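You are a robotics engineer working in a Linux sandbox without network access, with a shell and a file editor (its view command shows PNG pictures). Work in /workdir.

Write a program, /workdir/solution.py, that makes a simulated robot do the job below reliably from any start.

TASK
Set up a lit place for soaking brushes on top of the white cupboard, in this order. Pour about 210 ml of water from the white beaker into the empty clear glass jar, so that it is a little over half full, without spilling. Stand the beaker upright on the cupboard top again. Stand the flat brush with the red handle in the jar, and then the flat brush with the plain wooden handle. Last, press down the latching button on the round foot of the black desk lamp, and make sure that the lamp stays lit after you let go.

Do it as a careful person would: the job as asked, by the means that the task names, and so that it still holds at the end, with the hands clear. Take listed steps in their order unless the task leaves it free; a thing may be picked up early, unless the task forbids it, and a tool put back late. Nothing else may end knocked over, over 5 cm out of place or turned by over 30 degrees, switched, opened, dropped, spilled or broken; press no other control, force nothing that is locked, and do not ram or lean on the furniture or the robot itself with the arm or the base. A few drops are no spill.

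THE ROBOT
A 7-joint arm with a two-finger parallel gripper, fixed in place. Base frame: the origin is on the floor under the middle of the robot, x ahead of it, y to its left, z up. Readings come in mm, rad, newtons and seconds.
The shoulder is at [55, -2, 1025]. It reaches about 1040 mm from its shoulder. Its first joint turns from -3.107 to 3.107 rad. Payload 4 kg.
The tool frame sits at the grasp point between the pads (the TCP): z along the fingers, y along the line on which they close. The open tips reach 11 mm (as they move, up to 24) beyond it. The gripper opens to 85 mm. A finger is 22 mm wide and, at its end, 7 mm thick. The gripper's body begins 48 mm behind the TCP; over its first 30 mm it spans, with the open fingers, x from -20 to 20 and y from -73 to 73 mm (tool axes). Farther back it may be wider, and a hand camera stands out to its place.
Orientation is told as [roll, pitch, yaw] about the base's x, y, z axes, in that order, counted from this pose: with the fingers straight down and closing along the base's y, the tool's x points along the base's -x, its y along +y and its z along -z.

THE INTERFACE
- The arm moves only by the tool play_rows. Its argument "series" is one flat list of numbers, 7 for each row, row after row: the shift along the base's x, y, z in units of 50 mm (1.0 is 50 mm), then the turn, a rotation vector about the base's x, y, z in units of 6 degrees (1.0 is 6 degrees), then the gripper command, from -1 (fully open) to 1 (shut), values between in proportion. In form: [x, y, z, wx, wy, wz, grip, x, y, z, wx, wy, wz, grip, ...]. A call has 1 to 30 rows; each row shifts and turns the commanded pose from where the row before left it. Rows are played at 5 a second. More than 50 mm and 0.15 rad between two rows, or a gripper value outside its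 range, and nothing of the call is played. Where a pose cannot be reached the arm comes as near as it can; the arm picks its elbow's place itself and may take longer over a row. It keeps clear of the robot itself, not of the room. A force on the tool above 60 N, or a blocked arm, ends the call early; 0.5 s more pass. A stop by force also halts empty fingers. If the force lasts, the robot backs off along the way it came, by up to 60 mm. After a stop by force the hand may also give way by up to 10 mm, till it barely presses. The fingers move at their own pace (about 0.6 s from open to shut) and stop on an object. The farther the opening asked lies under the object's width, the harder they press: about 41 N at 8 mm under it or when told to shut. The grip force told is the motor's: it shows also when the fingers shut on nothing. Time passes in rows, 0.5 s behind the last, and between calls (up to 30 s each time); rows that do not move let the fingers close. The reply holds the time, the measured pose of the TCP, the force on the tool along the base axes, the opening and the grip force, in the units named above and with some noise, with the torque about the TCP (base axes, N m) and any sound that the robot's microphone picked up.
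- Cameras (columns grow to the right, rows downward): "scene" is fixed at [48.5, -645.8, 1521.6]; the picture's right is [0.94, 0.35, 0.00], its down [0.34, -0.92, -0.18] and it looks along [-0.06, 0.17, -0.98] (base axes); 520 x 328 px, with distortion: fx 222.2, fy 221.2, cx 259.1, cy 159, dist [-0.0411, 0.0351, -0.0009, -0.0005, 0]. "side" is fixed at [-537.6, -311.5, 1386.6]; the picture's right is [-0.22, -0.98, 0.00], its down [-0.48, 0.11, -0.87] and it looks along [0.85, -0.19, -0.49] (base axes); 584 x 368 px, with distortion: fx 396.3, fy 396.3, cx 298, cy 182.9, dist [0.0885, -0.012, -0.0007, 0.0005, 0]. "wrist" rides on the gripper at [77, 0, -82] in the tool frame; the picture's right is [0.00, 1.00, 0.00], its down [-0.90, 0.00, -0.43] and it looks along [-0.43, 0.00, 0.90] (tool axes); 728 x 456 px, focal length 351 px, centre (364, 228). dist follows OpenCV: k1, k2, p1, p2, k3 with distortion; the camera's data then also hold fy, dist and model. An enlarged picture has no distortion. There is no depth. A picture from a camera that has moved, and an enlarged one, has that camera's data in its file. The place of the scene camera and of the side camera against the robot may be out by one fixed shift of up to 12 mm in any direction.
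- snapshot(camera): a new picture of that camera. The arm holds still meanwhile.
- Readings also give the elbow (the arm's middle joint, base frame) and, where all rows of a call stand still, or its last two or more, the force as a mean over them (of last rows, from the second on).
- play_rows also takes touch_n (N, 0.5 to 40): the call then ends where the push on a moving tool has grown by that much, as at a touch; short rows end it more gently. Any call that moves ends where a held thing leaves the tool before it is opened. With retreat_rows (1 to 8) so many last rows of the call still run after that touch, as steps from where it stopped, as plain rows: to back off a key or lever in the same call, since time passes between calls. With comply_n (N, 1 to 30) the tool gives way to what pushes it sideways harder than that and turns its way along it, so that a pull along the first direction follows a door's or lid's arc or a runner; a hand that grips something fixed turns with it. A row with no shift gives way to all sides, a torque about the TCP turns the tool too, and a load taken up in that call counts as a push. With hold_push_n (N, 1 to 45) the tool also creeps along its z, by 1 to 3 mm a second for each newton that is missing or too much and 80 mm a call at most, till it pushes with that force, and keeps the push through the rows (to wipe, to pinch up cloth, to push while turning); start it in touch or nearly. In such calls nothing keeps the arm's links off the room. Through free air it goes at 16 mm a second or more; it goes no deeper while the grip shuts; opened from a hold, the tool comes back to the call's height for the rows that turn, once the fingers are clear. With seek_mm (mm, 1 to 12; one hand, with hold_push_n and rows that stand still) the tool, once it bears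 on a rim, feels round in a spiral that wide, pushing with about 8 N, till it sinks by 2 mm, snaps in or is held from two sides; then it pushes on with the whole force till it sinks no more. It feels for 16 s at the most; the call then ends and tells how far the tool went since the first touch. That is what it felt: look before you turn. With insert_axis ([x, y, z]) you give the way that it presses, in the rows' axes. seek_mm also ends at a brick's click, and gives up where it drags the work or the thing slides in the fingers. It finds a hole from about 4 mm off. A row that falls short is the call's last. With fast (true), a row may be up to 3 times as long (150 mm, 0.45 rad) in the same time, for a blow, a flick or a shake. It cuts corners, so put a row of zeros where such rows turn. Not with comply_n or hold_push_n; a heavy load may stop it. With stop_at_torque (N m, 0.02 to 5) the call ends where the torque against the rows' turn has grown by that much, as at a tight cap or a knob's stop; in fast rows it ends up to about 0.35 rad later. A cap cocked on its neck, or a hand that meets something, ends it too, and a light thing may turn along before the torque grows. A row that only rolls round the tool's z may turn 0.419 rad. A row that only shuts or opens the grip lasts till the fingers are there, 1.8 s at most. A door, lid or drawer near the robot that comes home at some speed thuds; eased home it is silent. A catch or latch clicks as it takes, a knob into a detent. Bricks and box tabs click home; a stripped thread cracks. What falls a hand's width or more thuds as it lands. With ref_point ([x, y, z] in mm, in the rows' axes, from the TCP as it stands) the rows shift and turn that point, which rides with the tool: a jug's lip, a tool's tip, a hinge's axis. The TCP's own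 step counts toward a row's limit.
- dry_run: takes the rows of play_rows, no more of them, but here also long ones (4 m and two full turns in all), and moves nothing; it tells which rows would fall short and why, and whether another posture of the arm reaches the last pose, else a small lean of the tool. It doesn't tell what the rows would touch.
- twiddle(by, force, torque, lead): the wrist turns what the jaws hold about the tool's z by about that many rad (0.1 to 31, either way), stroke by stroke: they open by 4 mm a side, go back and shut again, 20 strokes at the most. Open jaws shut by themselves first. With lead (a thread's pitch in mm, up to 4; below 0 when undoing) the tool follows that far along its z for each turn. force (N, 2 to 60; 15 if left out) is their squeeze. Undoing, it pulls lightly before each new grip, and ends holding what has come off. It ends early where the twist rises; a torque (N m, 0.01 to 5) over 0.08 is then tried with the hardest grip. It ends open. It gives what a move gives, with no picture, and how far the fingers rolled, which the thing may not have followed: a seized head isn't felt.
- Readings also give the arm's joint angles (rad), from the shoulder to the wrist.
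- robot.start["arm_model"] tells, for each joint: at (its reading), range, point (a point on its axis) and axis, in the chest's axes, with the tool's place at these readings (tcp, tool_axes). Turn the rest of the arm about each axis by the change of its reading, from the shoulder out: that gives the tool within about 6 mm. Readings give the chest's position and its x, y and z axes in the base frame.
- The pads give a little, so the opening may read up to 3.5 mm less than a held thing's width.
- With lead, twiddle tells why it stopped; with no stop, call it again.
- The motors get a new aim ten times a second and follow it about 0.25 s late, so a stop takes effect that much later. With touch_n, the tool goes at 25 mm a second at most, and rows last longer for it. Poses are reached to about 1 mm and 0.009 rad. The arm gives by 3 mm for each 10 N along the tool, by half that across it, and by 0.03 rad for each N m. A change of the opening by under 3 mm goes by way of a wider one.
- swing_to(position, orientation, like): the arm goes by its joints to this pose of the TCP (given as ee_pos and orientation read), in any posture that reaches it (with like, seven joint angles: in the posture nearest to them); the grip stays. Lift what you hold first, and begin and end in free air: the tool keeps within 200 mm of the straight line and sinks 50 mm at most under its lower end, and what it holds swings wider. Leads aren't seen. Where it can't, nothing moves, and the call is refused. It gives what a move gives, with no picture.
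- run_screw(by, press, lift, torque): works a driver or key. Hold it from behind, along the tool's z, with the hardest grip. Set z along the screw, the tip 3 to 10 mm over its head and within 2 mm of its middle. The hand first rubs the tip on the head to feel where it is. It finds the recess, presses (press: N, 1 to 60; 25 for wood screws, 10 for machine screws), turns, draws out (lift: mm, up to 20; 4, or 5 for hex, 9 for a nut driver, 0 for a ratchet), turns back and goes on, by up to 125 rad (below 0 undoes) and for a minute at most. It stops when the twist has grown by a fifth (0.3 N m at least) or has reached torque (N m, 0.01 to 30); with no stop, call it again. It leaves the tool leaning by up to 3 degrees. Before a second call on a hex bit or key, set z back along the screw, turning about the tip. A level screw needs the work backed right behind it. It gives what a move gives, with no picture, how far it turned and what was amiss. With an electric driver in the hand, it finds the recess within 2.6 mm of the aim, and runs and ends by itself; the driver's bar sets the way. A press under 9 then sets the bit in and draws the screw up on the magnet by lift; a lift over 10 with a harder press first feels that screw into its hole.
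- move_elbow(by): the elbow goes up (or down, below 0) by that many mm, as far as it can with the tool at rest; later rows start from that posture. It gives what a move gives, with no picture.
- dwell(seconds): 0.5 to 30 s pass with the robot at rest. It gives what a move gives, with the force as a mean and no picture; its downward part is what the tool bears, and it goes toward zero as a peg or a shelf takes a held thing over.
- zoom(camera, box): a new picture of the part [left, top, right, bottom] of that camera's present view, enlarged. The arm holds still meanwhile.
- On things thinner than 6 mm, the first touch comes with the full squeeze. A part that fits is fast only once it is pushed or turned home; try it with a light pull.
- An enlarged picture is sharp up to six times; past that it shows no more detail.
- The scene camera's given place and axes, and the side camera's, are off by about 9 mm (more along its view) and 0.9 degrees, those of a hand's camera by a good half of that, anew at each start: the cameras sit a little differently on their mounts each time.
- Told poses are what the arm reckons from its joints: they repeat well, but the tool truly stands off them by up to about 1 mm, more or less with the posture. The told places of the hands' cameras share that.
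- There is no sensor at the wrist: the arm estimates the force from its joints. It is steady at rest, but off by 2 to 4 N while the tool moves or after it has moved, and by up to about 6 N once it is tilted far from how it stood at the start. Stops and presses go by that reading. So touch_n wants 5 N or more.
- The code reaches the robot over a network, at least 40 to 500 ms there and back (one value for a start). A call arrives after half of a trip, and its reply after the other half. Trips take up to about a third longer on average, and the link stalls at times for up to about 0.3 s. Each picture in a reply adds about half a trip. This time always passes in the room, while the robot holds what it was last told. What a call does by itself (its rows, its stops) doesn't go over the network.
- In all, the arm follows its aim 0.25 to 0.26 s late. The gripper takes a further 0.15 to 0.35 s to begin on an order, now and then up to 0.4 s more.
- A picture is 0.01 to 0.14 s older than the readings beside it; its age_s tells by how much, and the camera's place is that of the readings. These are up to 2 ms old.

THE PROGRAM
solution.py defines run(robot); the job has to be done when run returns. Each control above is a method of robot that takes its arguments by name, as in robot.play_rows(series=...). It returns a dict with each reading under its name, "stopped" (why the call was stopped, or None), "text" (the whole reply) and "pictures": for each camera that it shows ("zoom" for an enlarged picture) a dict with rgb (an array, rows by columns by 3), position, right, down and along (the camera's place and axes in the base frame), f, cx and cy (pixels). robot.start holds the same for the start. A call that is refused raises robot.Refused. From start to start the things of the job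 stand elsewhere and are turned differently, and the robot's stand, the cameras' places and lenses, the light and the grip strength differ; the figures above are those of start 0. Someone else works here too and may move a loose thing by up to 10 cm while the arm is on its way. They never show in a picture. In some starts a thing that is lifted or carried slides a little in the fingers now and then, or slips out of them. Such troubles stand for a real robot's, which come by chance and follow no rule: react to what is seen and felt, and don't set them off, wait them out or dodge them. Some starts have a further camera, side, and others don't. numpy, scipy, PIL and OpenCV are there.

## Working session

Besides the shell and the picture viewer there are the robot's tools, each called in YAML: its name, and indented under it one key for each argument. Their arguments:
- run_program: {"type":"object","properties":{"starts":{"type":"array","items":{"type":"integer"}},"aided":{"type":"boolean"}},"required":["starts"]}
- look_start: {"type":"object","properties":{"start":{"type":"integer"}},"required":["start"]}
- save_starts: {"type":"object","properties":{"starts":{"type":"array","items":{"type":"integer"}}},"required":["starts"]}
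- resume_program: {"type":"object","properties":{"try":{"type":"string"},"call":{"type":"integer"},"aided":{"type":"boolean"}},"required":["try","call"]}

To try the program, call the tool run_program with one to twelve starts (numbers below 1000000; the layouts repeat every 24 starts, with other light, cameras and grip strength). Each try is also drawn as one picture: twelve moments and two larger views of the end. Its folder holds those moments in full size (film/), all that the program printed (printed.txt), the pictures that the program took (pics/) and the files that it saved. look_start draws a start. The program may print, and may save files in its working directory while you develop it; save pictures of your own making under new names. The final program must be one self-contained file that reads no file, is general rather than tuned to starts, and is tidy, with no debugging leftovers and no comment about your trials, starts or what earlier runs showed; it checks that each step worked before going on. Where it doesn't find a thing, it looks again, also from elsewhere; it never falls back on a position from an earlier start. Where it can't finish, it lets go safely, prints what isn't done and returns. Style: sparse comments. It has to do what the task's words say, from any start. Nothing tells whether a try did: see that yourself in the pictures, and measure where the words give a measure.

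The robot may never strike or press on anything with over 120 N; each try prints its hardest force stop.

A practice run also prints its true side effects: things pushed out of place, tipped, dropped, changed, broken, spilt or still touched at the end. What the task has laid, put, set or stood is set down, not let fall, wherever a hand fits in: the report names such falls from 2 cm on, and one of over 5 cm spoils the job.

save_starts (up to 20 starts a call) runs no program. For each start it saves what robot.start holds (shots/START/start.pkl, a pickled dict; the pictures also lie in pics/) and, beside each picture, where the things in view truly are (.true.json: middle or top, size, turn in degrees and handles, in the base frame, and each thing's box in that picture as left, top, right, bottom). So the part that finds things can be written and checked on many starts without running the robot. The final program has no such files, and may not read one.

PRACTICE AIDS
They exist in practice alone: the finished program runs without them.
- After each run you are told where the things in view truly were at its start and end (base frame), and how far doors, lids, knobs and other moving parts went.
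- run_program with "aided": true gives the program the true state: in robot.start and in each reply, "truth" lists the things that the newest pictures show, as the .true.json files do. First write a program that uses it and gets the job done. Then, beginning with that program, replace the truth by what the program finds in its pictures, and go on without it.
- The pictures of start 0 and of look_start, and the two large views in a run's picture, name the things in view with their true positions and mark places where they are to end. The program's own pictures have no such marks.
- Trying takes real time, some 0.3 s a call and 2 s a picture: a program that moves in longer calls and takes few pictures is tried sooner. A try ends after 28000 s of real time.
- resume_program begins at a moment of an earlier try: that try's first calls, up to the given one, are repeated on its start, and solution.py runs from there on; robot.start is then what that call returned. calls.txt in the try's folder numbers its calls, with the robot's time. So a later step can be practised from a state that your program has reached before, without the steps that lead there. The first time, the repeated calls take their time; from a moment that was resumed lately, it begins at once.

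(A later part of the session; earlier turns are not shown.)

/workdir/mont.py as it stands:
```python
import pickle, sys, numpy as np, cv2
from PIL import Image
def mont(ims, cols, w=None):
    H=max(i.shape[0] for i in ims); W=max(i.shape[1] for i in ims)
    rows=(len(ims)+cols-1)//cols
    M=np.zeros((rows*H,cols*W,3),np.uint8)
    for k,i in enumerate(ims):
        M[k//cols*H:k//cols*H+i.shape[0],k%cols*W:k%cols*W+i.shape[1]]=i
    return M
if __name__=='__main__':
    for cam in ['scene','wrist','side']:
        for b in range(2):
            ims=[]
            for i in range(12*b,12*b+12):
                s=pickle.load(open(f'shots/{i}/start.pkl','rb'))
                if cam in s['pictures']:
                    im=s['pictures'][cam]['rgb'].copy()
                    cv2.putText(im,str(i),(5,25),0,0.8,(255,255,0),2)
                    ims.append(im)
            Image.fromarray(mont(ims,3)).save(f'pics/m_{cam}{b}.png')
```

```bash
cd /workdir/dev; cat s4_plans.py
```

```text
# ---------------------------------------------------------------- motions
# A thing has a pose like the tool's. The beaker: middle of the rim, z up its axis, x to the pouring lip.
# A brush: end of the bristles, z along the handle, x out of the flat side that lay uppermost.

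PINCH_OPENING, BRUSH_OPENING, CARRY = 42.0, 30.0, 125.0


def relative(tool, thing):
    back = np.swapaxes(tool[1], -1, -2)
    return apply(back, thing[0] - tool[0]), back @ thing[1]


def carried(tool, held):
    return tool[0] + apply(tool[1], held[0]), tool[1] @ held[1]


def holding(thing, held):
    R = thing[1] @ np.swapaxes(held[1], -1, -2)
    return thing[0] - apply(R, held[0]), R


def backed(pose, mm):
    return shifted(pose, -mm * pose[1][..., 2])


def allowed(gap, least, plenty, weight=1.0):
    return np.where(gap < least, -np.inf, weight * (np.minimum(gap, plenty) - plenty))


def in_reach(arm, poses):
    model = arm.kinematics
    far = np.array([norm(p - R[..., 2] * model.hand - model.shoulder) for p, R in poses])
    return np.where((far.min(0) > 275) & (far.max(0) < model.upper + model.fore - 6), 0, -np.inf)


def beaker_balls():
    ring = heading(np.arange(0, 360, 20))
    return np.vstack([np.c_[ring * (r - 3) - UP * z, np.full(len(ring), 3)]
                      for z, r in ((2, BEAKER_OUT), (40, 46.5), (80, 45), (BEAKER_HEIGHT - 3, 43.5))])


def brush_balls(width):
    head = [(0, y * (width / 2 - 5), z, 5) for y in (-1, 0, 1) for z in (5, 18, 31, 44, 57)]
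    return np.array(head + [(0, 0, z, 6) for z in np.linspace(70, BRUSH_LENGTH - 5, 11)])


def plan_look(arm, target, distance, slant, balls, skip=(), unlike=(), facing=None, beam=25):
    """A posture from which the hand's camera sees the target above the fingers."""
    room = arm.room
    tilt, azimuth, roll, scale = grid(np.clip(slant + np.array([0, -12, 12, 26]), 2, 75), np.arange(0, 360, 30),
                                      np.arange(0, 360, 30), (1.0, 1.25))
    sight = tipped(-UP, heading(azimuth), tilt)
    R = frame(sight, heading(roll)) @ turn_about([0, 1, 0], CAMERA_TILT - 13)
    camera = target - sight * (distance * scale)[:, None]
    pose = camera - R @ CAMERA_AT, R
    ray = target - sight[:, None] * np.linspace(60, distance, 8)[:, None]
    merit = (allowed(room.gap([pose], balls), 15, 40) + in_reach(arm, [pose]) - 0.5 * np.abs(tilt - slant) - 40 * (scale - 1)
             - np.maximum(beam - room.distance(ray, skip + ("top",)).min(1), 0) + 3 * dot(R[..., 0], -room.out))
    if facing is not None:
        merit += 25 * dot(heading(roll), facing)
    for other in unlike:
        merit -= 25 * np.maximum(1.4 - norm(turn_between(other, R)), 0)
    found = arm.choose([pose], merit)
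    return found and found[1]


def beaker_grip(place, azimuth, side, lean):
    """The pinch on the wall opposite the lip, and the pose that this gives the beaker."""
    lip = -heading(azimuth)
    ahead = side[..., None] * np.cross(UP, lip)
    rim = place + UP * BEAKER_HEIGHT + 0 * lip
    return (rim - 46 * lip - 12 * UP, frame(tipped(-UP, ahead, lean), ahead)), (rim, frame(UP, lip))


def over_jar(mouth, way, beyond, tilt, clear=4.0):
    """The tilted beaker, as low as it can be over the jar with its lip so far beyond the middle."""
    R = frame(tipped(UP, way, tilt), way)
    rise = min(BEAKER_HEIGHT * np.cos(np.radians(tilt)), (JAR_OUT + beyond) * np.tan(np.radians(88 - tilt)))
    return mouth + way * beyond + UP * (rise + clear) - R[..., 0] * BEAKER_OUT, R


def way_to_jar(mouth, way, side, ready):
    """From beside the jar, where the camera sees it past the beaker, to just short of pouring."""
    beside = mouth - 120 * side[..., None] * np.cross(UP, way) + UP * (CARRY + BEAKER_HEIGHT - JAR_HEIGHT), frame(UP, way)
    return [beside] + [over_jar(mouth, way, beyond, ready * part, clear)
                       for beyond, part, clear in ((8, 0.25, 28), (8, 0.62, 24), (8, 0.88, 14), (8, 1.0, 4))]


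def pouring(mouth, way, onset, end):
    """One pose a row. The flow begins and ends briskly, since a trickle runs back along the outer wall."""
    jump = min(13.0, 0.6 * (end - onset))
    rows = [(8, onset - 1), (8, onset + 0.35 * jump), (6, onset + 0.77 * jump), (3, onset + jump)]
    rows += [(0, tilt) for tilt in np.linspace(onset + jump, end, max(2, round((end - onset - jump) / 1.8) + 1))[1:]]
    return [over_jar(mouth, way, *row) for row in rows + [(3, end - 7), (8, end - 13), (14, end - 15)]]


def pour_merits(arm, mouth, way, side, held):
    room = arm.room
    beakers = way_to_jar(mouth, way, side, 43.0) + [over_jar(mouth, way, 0, tilt) for tilt in (60.0, 76.0)]
    tools = [holding(beaker, held) for beaker in beakers]
    merit = (allowed(room.gap(tools, hand_balls(8), ("beaker",)), 5, 25, 1.5) + in_reach(arm, tools)
             + allowed(room.gap(beakers, beaker_balls(), ("beaker", "jar")), 3, 10, 3) - 1.6 * norm(level(mouth - room.places["jar"])))
    return [tools[k] for k in (0, 1, 4, 6)], merit


def pour_options(room, *more):
    azimuth, offset, *more = grid(np.arange(0, 360, 10), (0, 4, 8, 12), *more)
    return room.places["jar"] + UP * JAR_HEIGHT + room.out * offset[:, None], azimuth, *more


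def plan_pour(arm, held, side):
    mouth, azimuth = pour_options(arm.room)
    way = heading(azimuth)
    found = arm.choose(*pour_merits(arm, mouth, way, np.full(len(way), side), held), from_here=True)
    return found and (mouth[found[0]] - arm.room.places["jar"], way[found[0]])


def way_to_beaker(grip):
    return [shifted(backed(grip, 55), UP * 60), backed(grip, 55), grip, shifted(grip, UP * CARRY)]


def plan_beaker(arm):
    """A pinch from which the pouring can follow without letting go."""
    room = arm.room
    mouth, pour_azimuth, side, lean = pour_options(room, (-1, 1), (25, 35))
    held = relative(*beaker_grip(room.places["beaker"], pour_azimuth + 180, side, lean))
    pour_keys, pour_merit = pour_merits(arm, mouth, heading(pour_azimuth), side, held)
    best_offset = pour_merit.reshape(36, 4, 4).max(1, keepdims=True).repeat(4, 1).ravel()
    index, swing = grid(np.flatnonzero(np.isfinite(pour_merit) & (pour_merit == best_offset)), (0, -30, 30, -60, 60, -100, 100))
    options = pour_azimuth[index] + 180 + swing, side[index], lean[index]
    keys = way_to_beaker(beaker_grip(room.places["beaker"], *options)[0])
    merit = (pour_merit[index] + allowed(room.gap(keys, whole_hand(PINCH_OPENING), ("beaker",)), 5, 25, 1.5)
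             + in_reach(arm, keys) - 0.04 * np.abs(swing) - 0.2 * (lean[index] - 25))
    found = arm.choose(keys + picked(pour_keys, index), merit)
    return found and ([v[found[0]] for v in options], *found[1:])


def brush_grip(brush, at, lean, roll, side):
    """Pads across the brush so far from its tip, with their lowest corner just over the top."""
    way = -brush[1][..., 2]
    R = turn_about(way, roll) @ frame(tipped(-UP, way, lean), -side[..., None] * way)
    ends = brush[0] - way * at[..., None] + UP * (1.5 - BRUSH_THICKNESS / 2)
    rise = 11 * np.abs(R[..., 2, 0]) + 13 * np.abs(R[..., 2, 1])
    return ends + UP * rise[..., None] - R[..., 2] * finger_reach(11), R


def way_to_brush(grip):
    return [shifted(backed(grip, 70), UP * 60), backed(grip, 45), grip, shifted(grip, UP * 30), shifted(backed(grip, 30), UP * 130)]


def brush_grip_merits(arm, keys):
    room = arm.room
    return (allowed(room.gap(keys, hand_balls(BRUSH_OPENING)), 4, 15, 2) + in_reach(arm, keys)
            + allowed(room.gap(keys, finger_balls(BRUSH_OPENING), ("top",)), 3, 10, 2))


def standing_brush(jar, azimuth, lean, twist, width):
    """The tip on the jar's floor and the handle just short of the rim; twist turns the flat side from the leaning way."""
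    way = heading(azimuth)
    R = frame(tipped(UP, way, lean), heading(azimuth + twist))
    foot = JAR_IN - 9 - (JAR_HEIGHT - JAR_FLOOR) * np.tan(np.radians(lean))
    rise = JAR_FLOOR + BRUSH_THICKNESS / 2 * np.abs(R[..., 2, 0]) + width / 2 * np.abs(R[..., 2, 1])
    return jar + way * foot[..., None] + UP * rise[..., None], R


def way_into_jar(jar, brush, held):
    down, way = holding(brush, held), unit(level(brush[1][..., 2]))
    entry = way * np.maximum(dot(jar - brush[0], way), 0)[..., None]
    return [shifted(down, entry + UP * (JAR_HEIGHT + 30)), shifted(down, entry + UP * (JAR_HEIGHT - 15)), down,
            backed(down, 45), shifted(backed(down, 70), UP * 60)]


def standing_options(arm, held, width, leans):
    room, jar, balls = arm.room, arm.room.places["jar"], brush_balls(width)
    *options, twist, back = grid(np.arange(0, 360, 15), leans, (0, -25, 25, -45, 45), (0, 180))
    options.append(twist + back)
    brush = standing_brush(jar, *options, width)
    keys = way_into_jar(jar, brush, held)
    points = brush[0][:, None] + balls[:, :3] @ brush[1].swapaxes(1, 2)
    inside = np.where(points[..., 2] < TOP + JAR_HEIGHT, JAR_IN - norm(level(points - jar)) - balls[:, 3], 9).min(1)
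    brushes = [carried(key, held) for key in keys[:3]]
    merit = (allowed(room.gap(keys, whole_hand(BRUSH_OPENING)), 4, 20, 1.5) + in_reach(arm, keys) + allowed(inside, 1, 3, 2)
             + allowed(room.gap(brushes, balls, ("jar", "top", "standing")), 3, 12, 1.5) - 0.15 * np.abs(twist))
    return options, keys, merit


def plan_standing(arm, held, width, first):
    """The first brush is leant as it will come to rest; the second goes in steeply at the opposite side."""
    room = arm.room
    options, keys, merit = standing_options(arm, held, width, (28, 20, 12) if first else (9,))
    way = heading(options[0])
    if first:
        second = standing_options(arm, held, 30, (9,))[2].reshape(24, -1).max(1)
        at_rest = room.from_wall(room.places["jar"] + way * 92)
        merit += np.maximum(second, -40)[(options[0] // 15 + 12) % 24] + 0.5 * (options[1] - 28) + 0.3 * np.minimum(at_rest, 0)
    for a, b in room.standing:
        merit += allowed(-dot(way, unit(level(b - a))), 0.45, 1, 50)
    found = arm.choose(keys, merit)
    return found and ([v[found[0]] for v in options], *found[1:])


def lying_gap(points, others):
    """Free space between points and the brushes that lie about."""
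    return np.min([np.full(points.shape[:-1], 99.0)] + [
        segment_distance(level(points), level(p), level(p + R[:, 2] * length)) - half
        for p, R in others for length, half in ((60, 15), (BRUSH_LENGTH, 7))], 0)


def brush_grip_options(arm, brush, others, *options):
    keys = way_to_brush(brush_grip(brush, *options))
    p, R = keys[2]
    pads = p[:, None] + finger_balls(BRUSH_OPENING)[[0, 3, 6, 9], :3] @ R.swapaxes(1, 2)
    return keys, brush_grip_merits(arm, keys) + allowed(lying_gap(pads, others).min(1) - 5, 1, 8, 2) - 1.2 * np.abs(options[2])


def plan_brush(arm, brush, others, width, first):
    """A grip near the handle's end, from which the brush can be stood in the jar."""
    best = (-55, None)
    for lean in (20, 30, 10, 0):
        options = grid((150, 140, 160, 130), (lean,), (0, -8, 8), (1,))
        keys, merit = brush_grip_options(arm, brush, others, *options)
        merit += -0.6 * abs(lean - 22) - 0.3 * np.abs(options[0] - 150)
        found = merit.max() > best[0] and arm.choose(keys, merit)
        if found and found[2] > best[0]:
            chosen = [v[found[0]] for v in options]
            then = plan_standing(arm, relative(brush_grip(brush, *chosen), brush), width, first)
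            mark = then and found[2] + max(then[2], -25)
            if then and mark > best[0]:
                best = mark, (chosen, found[1], mark)
    return best[1]


def plan_relay(arm, brush, others, width, first):
    """For a brush that lies awkwardly: any grip on it, and a better place to lay it."""
    room = arm.room
    ends = [dot(room.places[name] - room.front, room.along) for name in ("beaker", "jar", "foot")]
    along, back, azimuth = grid(np.arange(min(ends) + 100, max(ends), 40), np.arange(60, 380, 40), np.arange(0, 360, 20))
    places = lying_brush(room.front + room.along * along[:, None] - room.out * back[:, None], heading(azimuth))
    points = places[0][:, None] + places[1][:, None, :, 2] * np.linspace(0, BRUSH_LENGTH, 9)[:, None]
    free = np.min([room.distance(points, ("top",)) - 12, lying_gap(points, others), dot(room.front - points, room.out)], 0).min(1)
    usual = [np.full(len(free), v) for v in (150, 20, 0, 1)]
    liking = (allowed(free, 22, 40) + brush_grip_options(arm, places, others, *usual)[1]
              - 0.04 * norm(points[:, 4] - brush[0] - brush[1][:, 2] * 100) - 2 * norm(turn_between(brush[1], places[1])))
    options = grid((85, 75, 100, 120, 140), (0, -15, 15, -30, 30, -45), (0, -8, 8), (1, -1))
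    keys, merit = brush_grip_options(arm, brush, others, *options)
    keys, merit = keys[:4], merit - 0.15 * np.abs(options[0] - 85) - 0.25 * np.abs(options[1])
    held = relative(keys[2], brush)
    for i in np.argsort(-liking)[:40]:
        place = places[0][i], places[1][i]
        if not np.isfinite(liking[i]):
            break
        carry = way_to_lay(keys[3], holding(place, held))
        clear = room.gap([carried(pose, held) for pose in subdivide([keys[3]] + carry[:2], 40, 0.25)], brush_balls(width), ("top",))
        more = brush_grip_options(arm, place, others, *options)[1] + allowed(clear, min(room.gap([brush], brush_balls(width), ("top",)) - 1, 8), 8)
        found = arm.choose(keys + carry, merit + more + allowed(room.gap(subdivide([keys[3]] + carry, 40, 0.25), hand_balls(12)), 4, 15))
        then = found and plan_brush(arm, place, others, width, first)
        if then and then[2] > -38:
            return [v[found[0]] for v in options], found[1], place
    return None


def way_to_lay(lifted, down):
    towards = unit(level(down[0] - lifted[0])) * np.minimum(norm(level(down[0] - lifted[0])), 45)[..., None]
    return [shifted(lifted, towards + UP * 10), shifted(down, UP * 40), down]


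def way_to_button(button, azimuth, lean):
    ahead = heading(azimuth)
    R = frame(tipped(-UP, ahead, lean), ahead)
    touch = button - R[..., 2] * finger_reach(0) + R[..., 0] * 9, R
    return [shifted(backed(touch, 60), UP * 20), shifted(touch, UP * 12), shifted(touch, -UP * 4)]


def plan_button(arm):
    options = azimuth, lean = grid(np.arange(0, 360, 15), (15, 22, 30, 38))
    keys = way_to_button(arm.room.places["button"], *options)
    merit = allowed(arm.room.gap(keys, hand_balls(0)), 6, 25, 1.5) + in_reach(arm, keys) - 0.5 * lean
    found = arm.choose(keys, merit)
    return found and ([v[found[0]] for v in options], *found[1:])
```

```bash
cd /workdir/dev; cat aid.py; cat common.py
```

```text
import pickle, os, re, traceback
np.set_printoptions(precision=2,suppress=True,linewidth=200)
NAMES={'beaker':'white beaker','jar':'water jar','red':'red flat brush','wood':'wooden paste brush','switch':'desk lamp switch'}
class Job:
    def __init__(s,robot):
        s.robot=robot; s.arm=Arm(robot); s.log=[]; s.out=open('out.txt','w'); s.T={}
        s.note(robot.start)
        c=s.T['supply cupboard top_top']; s.U=heading(c['yaw']-180.); s.V=np.cross(UP,s.U); s.C=np.array(c['top'])
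        s.room=s.arm.room=Room(s.C+200*s.V,s.V,[p['position'] for k,p in robot.start['pictures'].items() if k!='wrist'])
        s.room.places['foot']=s.C+250*s.U-90*s.V; s.room.places['button']=s.C+203*s.U-60*s.V+25*UP
        s.update()
        s.rng=np.random.default_rng(int(re.search(r'start(\d+)',os.getcwd()).group(1)))
    def say(s,*a): print(*a,file=s.out,flush=True)
    def note(s,r):
        s.seen={t['name']+('_top' if 'top' in t else ''):t for t in r['truth']}; s.T.update(s.seen)
    def update(s):
        for k in ('beaker','jar'):
            t=s.T[NAMES[k]]
            if t['foot_top_z'][0]<803:
                p=at_height(t['centre'],TOP)
                if k in s.room.places and norm(p-s.room.places[k])>3: s.say('MOVED',k,p-s.room.places[k])
                s.room.places[k]=p
    def brush(s,k):
        t=s.T[NAMES[k]]; return lying_brush(at_height(t['centre'],TOP),heading(t['yaw']))
    def snap(s,tag,cam='wrist',box=None):
        r=s.robot.zoom(camera=cam,box=[int(b) for b in box]) if box is not None else s.robot.snapshot(camera=cam)
        s.note(r); s.update()
        s.log.append((tag,r['pictures']['zoom' if box is not None else cam],dict(s.T),s.arm.measured,s.arm.opening,list(s.seen)))
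        return s.log[-1][1]
    def zoom(s,tag,cam,P,half):
        p=s.robot.start['pictures'][cam] if cam!='wrist' else s.log[-1][1]
        d=P-p['position']; z=d@p['along']; u=p['cx']+p['f']*(d@p['right'])/z; v=p['cy']+p['f']*(d@p['down'])/z; h=half*p['f']/z
        H,W=p['rgb'].shape[:2]; u=np.clip(u,1.5*h+1,W-1.5*h-1); v=np.clip(v,h+1,H-h-1)
        try: s.snap(tag,cam,[u-1.5*h,v-h,u+1.5*h,v+h])
        except s.robot.Refused as e: s.say('zoom refused',e)
    def look(s,tag,target,distance,slant,**kw):
        balls=whole_hand(s.arm.opening)
        q=plan_look(s.arm,target,distance,slant,balls,**kw)
        if q is None: s.say('NO LOOK',tag); return
        s.arm.travel(q,balls); s.say(tag,'want',q,'got',s.arm.q); s.snap(tag); return s.arm.pose[1]
    def survey(s):
        room=s.room; u0=dot(s.arm.kinematics.shoulder-room.front,room.along)
        for du,back in ((30,330),(60,170),(260,250)):
            s.look('wide',room.front+room.along*(u0+du)-room.out*back,420,15,facing=-room.out)
        for k,h in (('jar',JAR_HEIGHT),('beaker',BEAKER_HEIGHT)):
            un=[]
            for dist,slant in ((190,8),(240,30)):
                R=s.look(k,room.places[k]+UP*h,dist,slant,skip=(k,),unlike=un,beam=45)
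                if R is not None: un.append(R)
    def pour(s):
        arm,room=s.arm,s.room
        for attempt in range(3):
            opt,q,*_=plan_beaker(arm); s.say('beaker',opt,q); was=room.places['beaker'].copy()
            grip,bk=beaker_grip(was,*opt); keys=way_to_beaker(grip)
            arm.open_to(PINCH_OPENING); arm.travel(q,whole_hand(PINCH_OPENING)); arm.move(keys[:1]); s.snap('b_hover')
            if norm(room.places['beaker']-was)>3: continue
            arm.move(keys[1:2],20); s.snap('b_entry')
            if norm(room.places['beaker']-was)>3: arm.move(keys[:1]); continue
            break
        arm.move([grip],12); arm.open_to(0); s.say('opening',arm.opening)
        arm.move([shifted(grip,UP*25)],8); s.snap('b_low'); arm.move(keys[3:],20); s.snap('b_lift'); s.say('opening',arm.opening)
        held=relative(grip,bk); side=opt[1]
        sag=turn_about(bk[1][:,1],2.0); ahead=level(grip[1][:,0])
        held=relative(grip,(grip[0]+sag@(bk[0]-grip[0])+unit(ahead)*3-bk[1][:,0],sag@bk[1]))
        t=s.T['white beaker']; w=carried(arm.measured,held); s.say('true',t['centre'],t['tilt'],'thought',w[0]-w[1][:,2]*60)
        for attempt in range(3):
            offset,way=plan_pour(arm,held,side); jar=room.places['jar'].copy(); mouth=jar+offset; s.say('pour',offset,way)
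            path=[holding(b,held) for b in way_to_jar(mouth,way,np.array(side),43.)]
            arm.move(path[:1],18,.06); s.snap('beside')
            if norm(room.places['jar']-jar)>3: continue
            arm.move(path[1:3],15,.045); s.snap('near') if attempt else 0
            if norm(room.places['jar']-jar)>3: arm.move(path[1::-1],15,.045); continue
            break
        arm.move(path[3:4],10,.03); arm.move(path[4:],4,.01); arm.wait(1.5); s.snap('ready')
        t=s.T['white beaker']; w=carried(arm.measured,held); s.say('true',t['centre'],t['tilt'],'thought',w[0]-w[1][:,2]*60,np.degrees(np.arccos(w[1][2,2])))
        at=lambda b,th,c=4.: holding(over_jar(mouth,way,b,th,c),held)
        end=float(s.rng.choice([73.5,74,74.5])); s.say('END',end)
        seq=[holding(b,held) for b in pouring(mouth,way,48.,end)]
        s.say('poured',arm.play(seq),arm.q); arm.wait(2); s.snap('after')
        t=s.T['white beaker']; w=carried(arm.measured,held); s.say('true',t['centre'],t['tilt'],'thought',w[0]-w[1][:,2]*60,np.degrees(np.arccos(w[1][2,2])))
        arm.move([at(12,35,18)],10,.04); arm.move(path[2::-1],18,.06); s.snap('back')
        down=holding(bk,held)
        arm.move([shifted(down,UP*CARRY),shifted(down,UP*12)],20,.08); s.snap('b_down')
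        t=s.T['white beaker']; w=carried(arm.measured,held); s.say('true',t['centre'],t['tilt'],'thought',w[0]-w[1][:,2]*60,np.degrees(np.arccos(w[1][2,2])))
        ok=arm.follow([shifted(down,-UP*5)],2,touch_n=8); s.say('set',ok,arm.measured[0]-down[0],arm.text.splitlines()[3])
        arm.open_to(PINCH_OPENING); arm.move(way_to_beaker(arm.pose)[1::-1],15); s.snap('b_left')
        un=[]
        for slant in (20,45):
            R=s.look('level',room.places['jar']+UP*70,210,slant,skip=('jar',),beam=45)
        s.zoom('level_side','side',room.places['jar']+UP*50,70)
    def inhand(s,k,held,tag):
        t=s.T[NAMES[k]]; w=carried(s.arm.measured,held); s.say(tag,'seen',NAMES[k] in s.seen,'err(tool)',s.arm.measured[1].T@(t['centre']-w[0]-w[1][:,2]*100),'op',s.arm.opening,{a:b for a,b in t.items() if a not in('name','box')})
    def pick(s,k,opt,q,br):
        arm=s.arm; grip=brush_grip(br,*opt); keys=way_to_brush(grip)
        arm.open_to(BRUSH_OPENING); arm.travel(q,whole_hand(BRUSH_OPENING)); arm.move(keys[:1]); s.snap(k+'_hover')
        if norm(s.brush(k)[0]-br[0])>4: s.say('MOVED',k); return None
        arm.move(keys[1:2],20); s.snap(k+'_entry')
        if norm(s.brush(k)[0]-br[0])>4: s.say('MOVED late',k); arm.move(keys[:1]); return None
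        arm.move([shifted(grip,UP*5)],12)
        ok=arm.follow([shifted(grip,-UP*8)],1.5,touch_n=6); dz=arm.measured[0]-grip[0]; s.say('touch',ok,dz,arm.text.splitlines()[3])
        arm.move([shifted(grip,UP*np.clip(dz[2]+3.0,-1,4))],3); s.say('at',arm.measured[0]-grip[0])
        arm.open_to(0); s.say('opening',arm.opening,arm.text.splitlines()[3])
        held=relative(arm.measured,br)
        arm.move(keys[3:4],8); s.snap(k+'_low'); s.inhand(k,held,'low')
        if arm.opening<4: s.say('LOST'); arm.open_to(BRUSH_OPENING); arm.move(keys[4:]); return None
        return held,keys
    def stand(s,k,width):
        arm,room=s.arm,s.room; first=k=='red'
        for attempt in range(6):
            br=s.brush(k); s.look(k+'_look',br[0]+br[1][:,2]*100,250,8); br=s.brush(k)
            others=[s.brush('wood')] if first else []
            f=plan_brush(arm,br,others,width,first)
            if not f:
                opt,q,place=plan_relay(arm,br,others,width,first); s.say('relay',opt,q,place[0])
                got=s.pick(k,opt,q,br)
                if not got: continue
                held,keys=got; down=holding(place,held); way=way_to_lay(keys[3],down)
                arm.move(way[:2],20,.1); arm.move([shifted(down,UP*7)],10); s.snap(k+'_lay'); s.inhand(k,held,'lay')
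                ok=arm.follow([shifted(down,-UP*1)],1.5,touch_n=6); s.say('lay',ok,arm.measured[0]-down[0])
                arm.open_to(BRUSH_OPENING); arm.move(way_to_brush(arm.pose)[1::-1],15); s.snap(k+'_laid'); s.say('laid err',s.brush(k)[0]-place[0])
                continue
            s.say('grip',k,f)
            got=s.pick(k,f[0],f[1],br)
            if not got: continue
            held,keys=got
            arm.move(keys[4:],20); s.snap(k+'_lift'); s.inhand(k,held,'lift')
            b=brush_balls(width); balls=np.vstack([whole_hand(10),np.c_[held[0]+b[:,:3]@held[1].T,b[:,3]]])
            for again in range(3):
                jar=room.places['jar'].copy()
                opt,q,_=plan_standing(arm,held,width,first); s.say('stand',opt,q)
                goal=standing_brush(jar,*opt,width); way=way_into_jar(jar,goal,held)
                arm.travel(q,balls); arm.move(way[:1]); s.snap(k+'_over'); s.inhand(k,held,'over'); pass
                if norm(room.places['jar']-jar)<3: break
            if arm.opening<4: s.say('LOST'); s.snap('scene','scene'); continue
            ok=arm.follow([way[1],shifted(way[2],UP*8)],8,touch_n=7); s.say('in',ok,arm.measured[0]-way[2][0])
            ok=arm.follow([shifted(way[2],-UP*6)],1.5,touch_n=5); s.say('floor',ok,arm.measured[0]-way[2][0],arm.text.splitlines()[3])
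            if not ok: arm.move([shifted(arm.pose,UP*2)],2)
            s.snap(k+'_in'); s.inhand(k,held,'in')
            arm.open_to(BRUSH_OPENING); arm.move(way[3:],12); s.snap(k+'_left')
            s.say('thought',goal[0]+goal[1][:,2]*100,goal[1][:,2],'true',s.T[NAMES[k]]); s.zoom(k+'_left_s','side',jar+UP*100,130)
            t=s.T[NAMES[k]]; m=-heading(t['yaw'])*np.cos(np.radians(t['tilt']))+UP*np.sin(np.radians(t['tilt'])); room.standing.append((t['centre']-100*m,t['centre']+100*m))
            s.look(k+'_stood',jar+UP*120,310,35,skip=('jar','standing')); s.say('true',s.T[NAMES[k]])
            return
    def light(s):
        arm,room=s.arm,s.room; b=room.places['button']
        arm.open_to(85)
        s.look('foot',room.places['foot']+UP*20,300,25,skip=('foot',))
        for slant in (15,40):
            s.look('button',b,170,slant,skip=('foot',)); s.zoom('button_z','wrist',b,35)
        s.snap('dark','scene')
        opt,q,_=plan_button(arm); keys=way_to_button(b,*opt); s.say('button',opt,q)
        arm.open_to(0); arm.travel(q,whole_hand(0)); arm.move(keys[:1]); s.snap('dark'); arm.move(keys[1:2],15)
        ok=arm.follow([shifted(keys[2],-UP*5)],1.5,touch_n=10); s.say('press',ok,arm.measured[0]-keys[2][0]-4*UP,arm.text)
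        s.snap('pressed'); s.say(s.T['desk lamp switch'])
        arm.move(keys[1::-1],10); s.say(arm.text); s.snap('lit'); s.snap('lit','scene'); s.say(s.T['desk lamp switch'])
        s.look('end',room.places['jar']+UP*110,330,30,skip=('jar','standing'))
def run(robot):
    j=Job(robot)
    try:
        j.survey(); j.pour(); j.stand('red',24); j.stand('wood',30); j.light()
    except Exception:
        print(traceback.format_exc()[-700:], j.arm.text[-400:])
    pickle.dump(j.log,open('log.pkl','wb'))
import pickle, sys, numpy as np, cv2
sys.path.insert(0,'/workdir')
from PIL import Image
from mont import mont
RUNS=['011_start3','011_start8','016_start96','016_start100','016_start102','016_start109','016_start112','016_start113']
def load(r): return pickle.load(open(f'/workdir/runs/{r}/log.pkl','rb'))
def proj(p,P):
    d=np.asarray(P,float)-p['position']; z=d@p['along']
    return np.stack([p['cx']+p['f']*(d@p['right'])/z,p['cy']+p['f']*(d@p['down'])/z],-1)
def crop(p,P,half,size=400):
    d=np.asarray(P,float)-p['position']; z=d@p['along']; u,v=proj(p,P); h=half*p['f']/z; k=size/2/h
    M=np.array([[k,0,size/2-k*u],[0,k,size/2-k*v]])
    return cv2.warpAffine(p['rgb'],M,(size,size),flags=cv2.INTER_CUBIC),M
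def save(ims,cols,name='a'): Image.fromarray(mont(ims,cols)).save(f'/workdir/pics/{name}.png')
def lib(*more):
    g={}
    exec(compile(''.join(open(f'/workdir/dev/{n}.py').read() for n in ('s1_kin','s2_arm','s3_see','s4_plans')+more),'lib','exec'),g); return g
np.set_printoptions(precision=2,suppress=True,linewidth=200)
def cupboard(T):
    c=T['supply cupboard top_top']; a=np.radians(c['yaw']-180.); U=np.array([np.cos(a),np.sin(a),0]); return np.array(c['top'],float),U,np.cross([0,0,1.],U)
```

```bash
cd /workdir/dev; for f in t_front.py t_ring.py t_held.py t_held2.py t_water.py t_brush.py t_brush2.py t_brush3.py t_brush4.py t_btn.py t_plan.py t_plan2.py t_ready.py show.py; do echo "=== $f"; cat $f; done
```

```text
=== t_front.py
from common import *
globals().update(lib()); import summ2, time, glob, os
os.chdir('/workdir')
out=[]
for i in sorted(int(f.split('/')[1]) for f in glob.glob('shots/*/start.pkl')):
    s=pickle.load(open(f'shots/{i}/start.pkl','rb')); T=summ2.load(i); C,U,V=cupboard(T); sh=np.array([55,-2,1025.])
    t=time.time(); v=View(s['pictures']['wrist'],fingers=True); f=find_front([v],sh); t=time.time()-t
    if f is None: print(i,'NONE'); continue
    room=Room(*f,[]); feet=[]
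    for cam,p in s['pictures'].items():
        w=v if cam=='wrist' else View(p)
        c,rad,share=search_ring(w,RINGS['foot'],room.front+room.along*(dot(sh-room.front,room.along))-room.out*200,(room.along,room.out),(900,150))
        feet.append(f"{cam[:2]} {share:.2f} {norm((c-C-250*U+90*V)[:2]):4.0f}")
    print(i,f'v {(f[0]-C)@V:.1f} ang {np.degrees(np.arctan2(f[1]@U,f[1]@V)):.2f} t{t:.1f}',*feet)
=== t_ring.py
from common import *
globals().update(lib()); import time
NAMES={'beaker':'white beaker','jar':'water jar'}
mounts={}
for r in RUNS:
    L=load(r); T=L[0][2]; C,U,V=cupboard(T); mount=np.zeros(6); series={'jar':[],'beaker':[]}; line=[]; views=[]
    t0=time.time()
    for n,p,T,tool,op,_ in L:
        if n not in('wide','jar','beaker'): continue
        v=View(p,mount,tool,op); views.append(v)
        for k in series:
            c,rad,share=search_ring(v,RINGS[k],C,(U,V),(560,215)); true=at_height(T[NAMES[k]]['centre'],TOP)
            px=trace_ring(v,RINGS[k],c,rad) if share>.4 else None
            line.append(f"{n[0]}{k[0]} {share:.2f}/{norm(level(c-true)):.0f}/{0 if px is None else len(px)}")
            if px is not None and share>.5 and norm(level(c-true))<25: series[k].append((v,RINGS[k],px))
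    print(r,f'{time.time()-t0:.1f}s',' '.join(line))
    mount[:]=fit_mount(list(series.values())); mounts[r]=mount.copy()
    f=find_front(views[:3],np.array([55,-2,1025.]))
    print('   mount',mount[:3],np.degrees(mount[3:]),f'front {(f[0]-C)@V:.1f} {np.degrees(np.arctan2(f[1]@U,f[1]@V)):.2f}')
    for k in series:
        true=at_height(L[0][2][NAMES[k]]['centre'],TOP)
        print('   ',k,*[np.r_[(ring_place(*s)[0]-true)[:2],ring_place(*s)[1]].round(1) for s in series[k]])
pickle.dump(mounts,open('mounts.pkl','wb'))
=== t_held.py
from common import *
globals().update(lib()); import time
mounts=pickle.load(open('mounts.pkl','rb'))
NAMES={'beaker':'white beaker','jar':'water jar'}
for r in RUNS:
    L=load(r); out=[]
    for n,p,T,tool,op,_ in L:
        if n in('beaker','b_hover','b_entry','b_left','jar','beside','level','back'):
            k='jar' if n in('level','back','jar','beside') else 'beaker'
            v=View(p,mounts[r],tool,op); ring=RINGS[k]; true=at_height(T[NAMES[k]]['centre'],TOP)
            c,rad,share=search_ring(v,ring,true,np.eye(3),(20,20)); px=trace_ring(v,ring,c,rad)
            if px is None: out.append(f'{n} {share:.2f} NONE'); continue
            c=ring_place(v,ring,px)[0]; z=water_level(v,k,c); out.append(f'{n} {share:.2f} e{norm(c-true):.1f} z{z or 0:.1f}')
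    
    held=None; out=[]
    for n,p,T,tool,op,_ in L:
        if n=='b_entry': bk=at_height(T['white beaker']['centre'],920)
        if n in('b_low','b_lift','beside','ready','after','back','b_down'):
            if held is None:
                grip=shifted(tool,-25*UP); lip=unit(level(bk-grip[0])); lip=tool[1][:,1]*np.sign(tool[1][:,1]@lip); bk=(at_height(grip[0]+46*lip,920),frame(UP,lip)); sag=turn_about(bk[1][:,1],2.3); held=relative(grip,(grip[0]+sag@(bk[0]-grip[0])+unit(level(grip[1][:,0]))*2-bk[1][:,0],sag@bk[1])); h0=held
            t=time.time(); h=beaker_in_hand(View(p,mounts[r],tool,op),tool,h0); t=time.time()-t
            if h is None: out.append(n+' NONE'); continue
            w=carried(tool,h); tt=T['white beaker']
            out.append(f"{n} {(h0[1].T@(h[0]-h0[0])).round(1)} r{np.degrees(h0[1].T@turn_between(h0[1],h[1]))[:2].round(1)}")
    print('    ',' | '.join(out),f'{t:.1f}s')
=== t_held2.py
from common import *
globals().update(lib()); import time
mounts=pickle.load(open('mounts.pkl','rb')); ims=[]
for r in ('011_start3','016_start102','016_start109','016_start112'):
    L=load(r); held=None
    for n,p,T,tool,op,_ in L:
        if n=='b_entry': bk=at_height(T['white beaker']['centre'],920)
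        if n in('b_low','b_lift','beside','ready'):
            if held is None:
                grip=shifted(tool,-25*UP); lip=unit(level(bk-grip[0])); lip=tool[1][:,1]*np.sign(tool[1][:,1]@lip); held=relative(grip,(at_height(grip[0]+46*lip,920),frame(UP,lip)))
                held=beaker_in_hand(View(p,mounts[r],tool,op),tool,held)
            v=View(p,mounts[r],tool,op); c,R=carried(tool,held)
            P=c+(heading(np.arange(-150,150,.7))@R.T)[None]*np.arange(38,54,.1)[:,None,None]
            uv=(v.pixels(P)-.5).astype(np.float32); im=cv2.remap(p['rgb'],uv[...,0],uv[...,1],cv2.INTER_LINEAR)
            im=np.clip(im*(220/np.percentile(im,97)),0,255).astype(np.uint8); im[70,::12]=im[95,::12]=(255,0,0); ims.append(im)
save(ims,4)
=== t_water.py
from common import *
globals().update(lib()); import time
mounts=pickle.load(open('mounts.pkl','rb'))
NAMES={'beaker':'white beaker','jar':'water jar'}
ims=[]
for r in RUNS:
    L=load(r)
    es=[e for e in L if e[0]=='beaker'][:2]+[e for e in L if e[0]=='b_hover'][:1]+[e for e in L if e[0]=='level'][:2]+[e for e in L if e[0]=='back'][:1]
    for n,p,T,*_ in es:
        k='jar' if n in('level','back') else 'beaker'
        v=View(p,mounts[r],True); ring=RINGS[k]
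        c,rad,share=search_ring(v,ring,np.array(T[NAMES[k]]['centre'],float),np.eye(3),(20,20)); px=trace_ring(v,ring,c,rad)
        im=np.zeros((160,330,3),np.uint8)
        if px is not None:
            c=ring_place(v,ring,px)[0]; zs=np.arange(20,ring.height-3,.25); rr=(JAR_IN+0*zs) if k=='jar' else 45-(120-zs)*4/120
            P=c+UP*zs[:,None,None]+heading(np.arange(0,360,4))*rr[:,None,None]; cam=v.pose()[0]
            Q=P+(cam-P)*((TOP+ring.height-P[...,2])/(cam[2]-P[...,2]))[...,None]; d=norm(level(Q-c))
            ok=(d<rr[-1]-1.5)
            for lay,col,gain in zip(v.sample((v.light,v.red,v.yellow),P),((255,255,255),(255,80,80),(255,255,0)),(80,400,400)):
                prof=seen_mean(np.where(ok,lay,np.nan)); prof-=np.median(prof)
                cv2.polylines(im,[np.c_[(zs-20)*3.3,80-prof*gain].astype(np.int32)],False,col)
            for z in range(30,120,10): cv2.line(im,(int((z-20)*3.3),150),(int((z-20)*3.3),160 if z%50 else 140),(0,255,0))
        cv2.putText(im,f'{r[9:]} {n} {share:.2f}',(5,14),0,0.45,(0,255,255),1); ims.append(im)
    ims+= [np.zeros((160,330,3),np.uint8)]*(6-len(es))
save(ims,6)
=== t_brush.py
from common import *
globals().update(lib()); import time
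mounts=pickle.load(open('mounts.pkl','rb'))
NAMES={'red':'red flat brush','wood':'wooden paste brush'}
for r in RUNS:
    L=load(r); out=[]; C,U,V=cupboard(L[0][2])
    for n,p,T,tool,op,seen in L:
        if n=='wide' or n.endswith(('_look','_hover','_entry','_laid')) and n[0]!='b':
          for k in (NAMES if n=='wide' else [n.split('_')[0]]):
            t0=time.time(); v=View(p,mounts[r],tool,op); b,mark,sure=search_brush(v,k,C+V*10,(U,V),(420,215)); t0=time.time()-t0
            t=T[NAMES[k]]; true=lying_brush(at_height(t['centre'],TOP),heading(t['yaw']))
            if b is None: out.append(f'{n} -'); continue
            e=true[1].T@(b[0]+b[1][:,2]*100-true[0]-true[1][:,2]*100)
            out.append(f"{n} {mark:.2f}{'S' if sure else ''} l{e[1]:.1f} a{e[2]:.1f} {np.degrees(turn_between(true[1],b[1])[2]):.1f}")
    print(r,' | '.join(out),f'{t0:.1f}s')
=== t_brush2.py
from common import *
globals().update(lib()); import time
mounts=pickle.load(open('mounts.pkl','rb'))
NAMES={'red':'red flat brush','wood':'wooden paste brush'}
res={}
for r in RUNS:
    L=load(r)
    for n,p,T,tool,op,seen in L:
        if n.endswith(('_look','_hover','_entry')) and n[0]!='b':
            k=n.split('_')[0]; v=View(p,mounts[r],tool,op)
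            t=T[NAMES[k]]; true=lying_brush(at_height(t['centre'],TOP),heading(t['yaw']))
            d=np.arange(-9,9,.25); c=brush_contrasts(v,k,true[0]+d[:,None]*true[1][:,2],np.tile(true[1][:,2],(len(d),1)))
            row=[]
            for part in c[1:]:
                m=seen_mean(part,least=1); w=np.maximum(m-.8*m.max(),0); row.append(w@d/w.sum() if m.max()>.35 else np.nan)
            res.setdefault(n,[]).append(row)
for n,a in res.items(): a=np.array(a); print(n,np.nanmedian(a,0),np.nanstd(a,0),np.isfinite(a).sum(0))
=== t_brush3.py
from common import *
globals().update(lib()); import time
mounts=pickle.load(open('mounts.pkl','rb'))
NAMES={'red':'red flat brush','wood':'wooden paste brush'}
for r in RUNS:
    L=load(r); out=[]; views=[]
    for n,p,T,tool,op,seen in L:
        k=n.split('_')[0]
        if k not in NAMES: continue
        t=T[NAMES[k]]
        if n.endswith('_entry'): br=lying_brush(at_height(t['centre'],TOP),heading(t['yaw']))
        if n.endswith('_low'): held=relative(shifted(tool,-30*UP),br)
        if n.endswith(('_low','_lift','_over','_in','_lay')) and op>4:
            t0=time.time(); h,mark=brush_in_hand(View(p,mounts[r]),tool,k,held); w=carried(tool,h); w0=carried(tool,held)
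            out.append(f"{n} {mark:.2f} e{(w[1].T@(w[0]+100*w[1][:,2]-t['centre'])).round(1)} n{(w[1].T@(w0[0]+100*w0[1][:,2]-t['centre'])).round(1)} r{np.degrees(turn_between(held[1],h[1])[1]):.1f}")
        if n.endswith('_left'): views=[View(p,mounts[r],tool,op)]
        if n.endswith('_stood'):
            views.append(View(p,mounts[r],tool,op)); jar=at_height(T['water jar']['centre'],TOP)
            for vs in (views,views[1:]):
                t0=time.time(); (a,b),mark=search_standing(vs,k,jar); m=-heading(t['yaw'])*np.cos(np.radians(t['tilt']))+UP*np.sin(np.radians(t['tilt']))
                out.append(f"{n} {mark:.2f} mid{((a+b)/2-t['centre']).round()} end{(b-t['centre']-100*m).round()} tilt {t['tilt']} {time.time()-t0:.1f}s")
    print(r,'\n    '.join(' | '.join(out[i:i+3]) for i in range(0,len(out),3)))
=== t_brush4.py
from common import *
globals().update(lib()); import time
mounts=pickle.load(open('mounts.pkl','rb'))
NAMES={'red':'red flat brush','wood':'wooden paste brush'}
ims=[]
for r in ['011_start3','011_start8','016_start102','016_start109','016_start113']:
    L=load(r); out=[]; views=[]
    for n,p,T,tool,op,seen in L:
        k=n.split('_')[0]
        if k not in NAMES: continue
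        t=T[NAMES[k]]
        if n.endswith('_left'): views=[View(p,mounts[r],tool,op)]
        if n.endswith('_stood'):
            views.append(View(p,mounts[r],tool,op)); jar=at_height(T['water jar']['centre'],TOP)
            (a,b),mark=search_standing(views,k,jar); print(r,k,(a-jar).round(),(b-jar).round(),(t['centre']-jar),t['yaw'],t['tilt'],t['foot_top_z'])
            for v in views:
                im,M=crop(v.picture,jar+UP*130,110,380); im=np.clip(im*1.4,0,255).astype(np.uint8)
                for P,col in ((a,(0,255,0)),(b,(0,255,0)),((a+b)/2,(0,255,0)),(np.array(t['centre'],float),(0,0,255))):
                    cv2.circle(im,tuple((M@np.r_[v.pixels(P)-.5,1]).astype(int).tolist()),3,col,-1)
                ims.append(im)
save(ims,4)
=== t_btn.py
from common import *
g=lib(); globals().update(g); import time
mounts=pickle.load(open('mounts.pkl','rb'))
for r in RUNS:
    L=load(r); C,U,V=cupboard(L[0][2]); foot=C+250*U-90*V; out=[]
    for n,p,T,tool,op,seen in L:
        if n in('wide','foot','button','button_z','dark','lit') and 'dist' not in p:
            v=View(p,mounts[r],tool,op if p['f']<400 else None); s=n
            if n!='button_z':
                c,rad,share=search_ring(v,RINGS['foot'],foot,(U,V),(60,60)); px=trace_ring(v,RINGS['foot'],c,rad) if share>.5 else None
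                if px is None and n=='wide': continue
                s+=f' f{share:.2f}'
                if px is not None: c,dr=ring_place(v,RINGS['foot'],px); s+=f' {np.array([(c-foot)@U,(c-foot)@V,dr]).round(1)}'
            if n!='wide':
              for rad in (7.5,8,8.5):
                g['BUTTON_RADIUS']=rad
                b,mark=search_button(v,foot); s+=f" b{mark:.2f}/{norm(level(b-T['desk lamp switch']['centre'])):.1f}"
            out.append(s)
    print(r,' | '.join(out))
=== t_plan.py
import sys,pickle,time
sys.path.insert(0,'/workdir')
exec(''.join(open('/workdir/dev/'+f).read() for f in ('s1_kin.py','s2_arm.py','s4_plans.py')))
from summ2 import load
class Fake:
    class Refused(Exception): pass
def setup(i):
    r=Fake(); r.start=pickle.load(open(f'/workdir/shots/{i}/start.pkl','rb')); T=load(i)
    arm=Arm(r); c=T['supply cupboard top_top']; U=heading(c['yaw']-180.); V=np.cross(UP,U); C=np.array(c['top'])
    room=arm.room=Room(C+200*V,V,[p['position'] for k,p in r.start['pictures'].items() if k!='wrist'])
    room.places=dict(beaker=at_height(T['white beaker']['centre'],TOP),jar=at_height(T['water jar']['centre'],TOP),foot=C+250*U-90*V,button=C+203*U-60*V+UP*25)
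    return arm,room,T,U,V,C,c['yaw']-180
if __name__=='__main__':
  np.set_printoptions(precision=2,suppress=True,linewidth=200)
  for i in map(int,sys.argv[1:]) if sys.argv[1:] else range(24):
    arm,room,T,U,V,C,y0=setup(i); t=time.time()
    f=plan_beaker(arm)
    w=lambda a:int((a-y0+180)%360-180)
    if f:
        (az,side,lean),q=f
        grip,bk=beaker_grip(room.places['beaker'],az,side,lean)
        arm.q=q; arm.pose=way_to_beaker(grip)[0]
        for k in subdivide(way_to_beaker(grip),30,.1): arm.q=arm.kinematics.towards(arm.q[None],*k,3)[0][0]; arm.pose=k
        g=plan_pour(arm,relative(grip,bk),side)
        0 and print(i,'grip',w(az),side,lean,q,'pour',g and (w(np.degrees(np.arctan2(g[1][1],g[1][0]))),norm(level(g[0])).round()),'%.1fs'%(time.time()-t))
    else: print(i,'NO BEAKER PLAN')
    for name,wd in (('red flat brush',24),('wooden paste brush',30)):
        t=time.time()
        br=lying_brush(at_height(T[name]['centre'],TOP),heading(T[name]['yaw']))
        f=plan_brush(arm,br,lambda b,a:0,wd,wd==24)
        if not f: print(i,name[:3],'NO GRIP'); f=([np.array(v) for v in (150.,30.,0.,1.)],arm.q)
        held=relative(brush_grip(br,*f[0]),br)
        g=plan_standing(arm,held,wd,wd==24)
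        print(i,name[:3],np.array(f[0]),f[1],int(f[-1]) if len(f)>2 else None,g and (w(np.degrees(np.arctan2(g[0][0][1],g[0][0][0]))),int(g[0][1]),g[1]),'%.1fs'%(time.time()-t))
        if g:
            b=standing_brush(room.places['jar'],*g[0]); room.standing+=[(b[0],b[0]+b[1][:,2]*200)]+[(b[0]+s*b[1][:,1]*6,b[0]+s*b[1][:,1]*6+b[1][:,2]*60) for s in (-1,1)]

=== t_plan2.py
exec(open('/workdir/dev/t_plan.py').read().split("if __name__")[0])
np.set_printoptions(precision=2,suppress=True,linewidth=200)
for i in map(int,sys.argv[1:]) if sys.argv[1:] else range(24):
    arm,room,T,U,V,C,y0=setup(i)
    w=lambda v:int((np.degrees(np.arctan2(v[1],v[0]))-y0+180)%360-180)
    uv=lambda p:(int((p-C)@U),int((p-C)@V))
    arm.q=np.array([-.8,.1,0,1.7,0,1.,0])
    B={wd:lying_brush(at_height(T[name]['centre'],TOP),heading(T[name]['yaw'])) for name,wd in (('red flat brush',24),('wooden paste brush',30))}
    for wd in (24,30):
        t=time.time(); br=B[wd]; others=[B[30]] if wd==24 else []
        f=plan_brush(arm,br,others,wd,wd==24)
        if not f:
            r=plan_relay(arm,br,others,wd,wd==24)
            if not r: print(i,wd,'NO RELAY','%.1fs'%(time.time()-t)); continue
            print(i,wd,'  relay',np.array(r[0]),r[1],uv(br[0]+br[1][:,2]*100),w(-br[1][:,2]),'->',uv(r[2][0]+r[2][1][:,2]*100),w(-r[2][1][:,2]),'%.1fs'%(time.time()-t))
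            br=r[2]; f=plan_brush(arm,br,others,wd,wd==24)
        held=relative(brush_grip(br,*f[0]),br)
        g=plan_standing(arm,held,wd,wd==24)
        print(i,wd,np.array(f[0]),int(f[-1]),g and (w(heading(g[0][0])),int(g[0][1]),int(g[0][2]),int(g[2])),'%.1fs'%(time.time()-t))
        if g:
            b=standing_brush(room.places['jar'],g[0][0],np.array(35.),0,wd); room.standing+=[(b[0],b[0]+b[1][:,2]*200)]
=== t_ready.py
from common import *
globals().update(lib()); mounts=pickle.load(open('mounts.pkl','rb')); ims=[]
for r in RUNS:
    for n,p,T,tool,op,_ in load(r):
        if n=='ready':
            v=View(p,mounts[r],tool,op); im=np.clip(p['rgb']*1.4,0,255).astype(np.uint8)
            for u in v.pixels(at_height(T['water jar']['centre'],895)+heading(np.arange(0,360,10))*37.4): cv2.circle(im,tuple(u.astype(int).tolist()),2,(255,0,0),-1)
            ims.append(cv2.resize(im,None,fx=.6,fy=.6,interpolation=cv2.INTER_AREA))
save(ims,4)
=== show.py
import pickle, sys, numpy as np, cv2
from PIL import Image
sys.path.insert(0,'/workdir')
from mont import mont
L=pickle.load(open(sys.argv[1]+'/log.pkl','rb'))
cols=int(sys.argv[2]); names=sys.argv[3:]
ims=[]
for n,p,*_ in L:
    if names and not any(n==x or (x.endswith('*') and n.startswith(x[:-1])) for x in names): continue
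    im=p['rgb'].copy(); cv2.putText(im,n,(5,20),0,0.6,(255,255,0),1); ims.append(im)
    print(n,im.shape,p['position'],p['f'])
Image.fromarray(mont(ims,cols)).save('/workdir/pics/a.png')
```

View /workdir/start0/pics/000_scene.png

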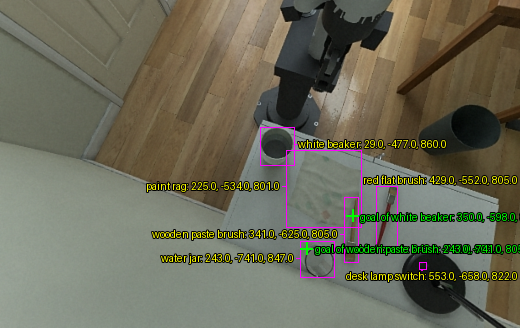

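```bash
cd /workdir; ls runs; ls runs/016_start96 runs/016_start96/film; cat runs/016_start96/out.txt | cut -c1-260; cat runs/016_start96/calls.txt | tail -5; nproc
```

```text
003_start0
004_start0
005_start8
006_start8
007_start32
007_start56
007_start8
007_start80
010_start16
010_start8
011_start3
011_start8
012_start8
013_start8
014_start8
015_start8
016_start100
016_start102
016_start109
016_start112
016_start113
016_start96
runs/016_start96:
calls.txt
film
film.png
log.pkl
out.txt
pics
printed.txt
solution.py

runs/016_start96/film:
00_0s.png
01_11s.png
02_19s.png
03_36s.png
04_51s.png
05_61s.png
06_68s.png
07_84s.png
08_95s.png
09_109s.png
10_116s.png
11_124s.png
wide want [-1.27  0.59  0.    0.93  0.32  1.35 -0.28] got [-1.28  0.59 -0.01  0.93  0.32  1.35 -0.29]
wide want [-1.12  0.44  0.    1.13  0.33  1.49 -0.44] got [-1.11  0.44  0.    1.14  0.33  1.48 -0.44]
wide want [-0.86  0.48  0.    1.15  0.4   1.26 -0.75] got [-0.86  0.49  0.01  1.15  0.39  1.26 -0.75]
jar want [-1.22  0.78  0.    0.95  0.2   1.12 -0.4 ] got [-1.23  0.79 -0.02  0.95  0.21  1.12 -0.41]
jar want [-1.41  0.83  0.    0.67 -0.19  1.33 -1.68] got [-1.4   0.82  0.03  0.68 -0.21  1.33 -1.68]
beaker want [-1.43  0.3   0.    1.61  0.2   1.19 -0.72] got [-1.43  0.3  -0.    1.61  0.2   1.19 -0.73]
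beaker want [-1.33  0.28  0.    1.52  0.37  1.32  0.68] got [-1.31  0.27  0.03  1.53  0.36  1.31  0.68]
beaker [np.int64(420), np.int64(1), np.int64(35)] [-2.09  0.27  0.    1.84 -0.69  1.13  1.9 ]
opening 9.2
opening 8.4
true [33.0, -473.0, 982.0] 3 thought [  33.31 -476.53  983.11]
pour [ 0.  0. 95.] [-1.  0.  0.]
true [313.0, -739.0, 936.0] 43 thought [ 310.88 -740.04  934.89] 42.941001719864154
END 74.5
poured True [-1.91  0.93 -0.71  1.37 -0.93  0.36  0.53]
true [307.0, -739.0, 940.0] 60 thought [ 304.68 -739.65  938.28] 59.62211466609111
true [30.0, -474.0, 870.0] 1 thought [  29.59 -476.64  871.54] 0.042888543177151475
set False [0.6  0.03 1.47] contact_force: [-0.8, 0.9, 0.5]
level want [-1.56  0.71  0.    1.25 -0.52  0.86  0.75] got [-1.55  0.7   0.03  1.26 -0.55  0.85  0.76]
level want [-1.59  0.62  0.    1.65 -1.2   0.57  0.37] got [-1.59  0.62 -0.    1.65 -1.21  0.56  0.38]
red_look want [-1.07  0.56  0.    1.45 -0.16  0.85  0.1 ] got [-1.05  0.56  0.04  1.46 -0.2   0.85  0.12]
grip red ([np.int64(130), np.int64(0), np.int64(-8), np.int64(1)], array([-1.08,  0.96,  0.  ,  0.61, -0.12,  1.5 , -0.5 ]), np.float64(-48.96999281295631))
touch False [-0.2  -0.06 -1.27] contact_force: [1.1, -0.8, 3.7]
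at [ 0.1  -0.26  2.03]
opening 0.0 contact_force: [0.1, 0.1, 3.8]
61 113.4 s play_rows
62 115.8 s play_rows
63 117.0 s play_rows
64 122.7 s play_rows
65 124.0 s play_rows
2
```

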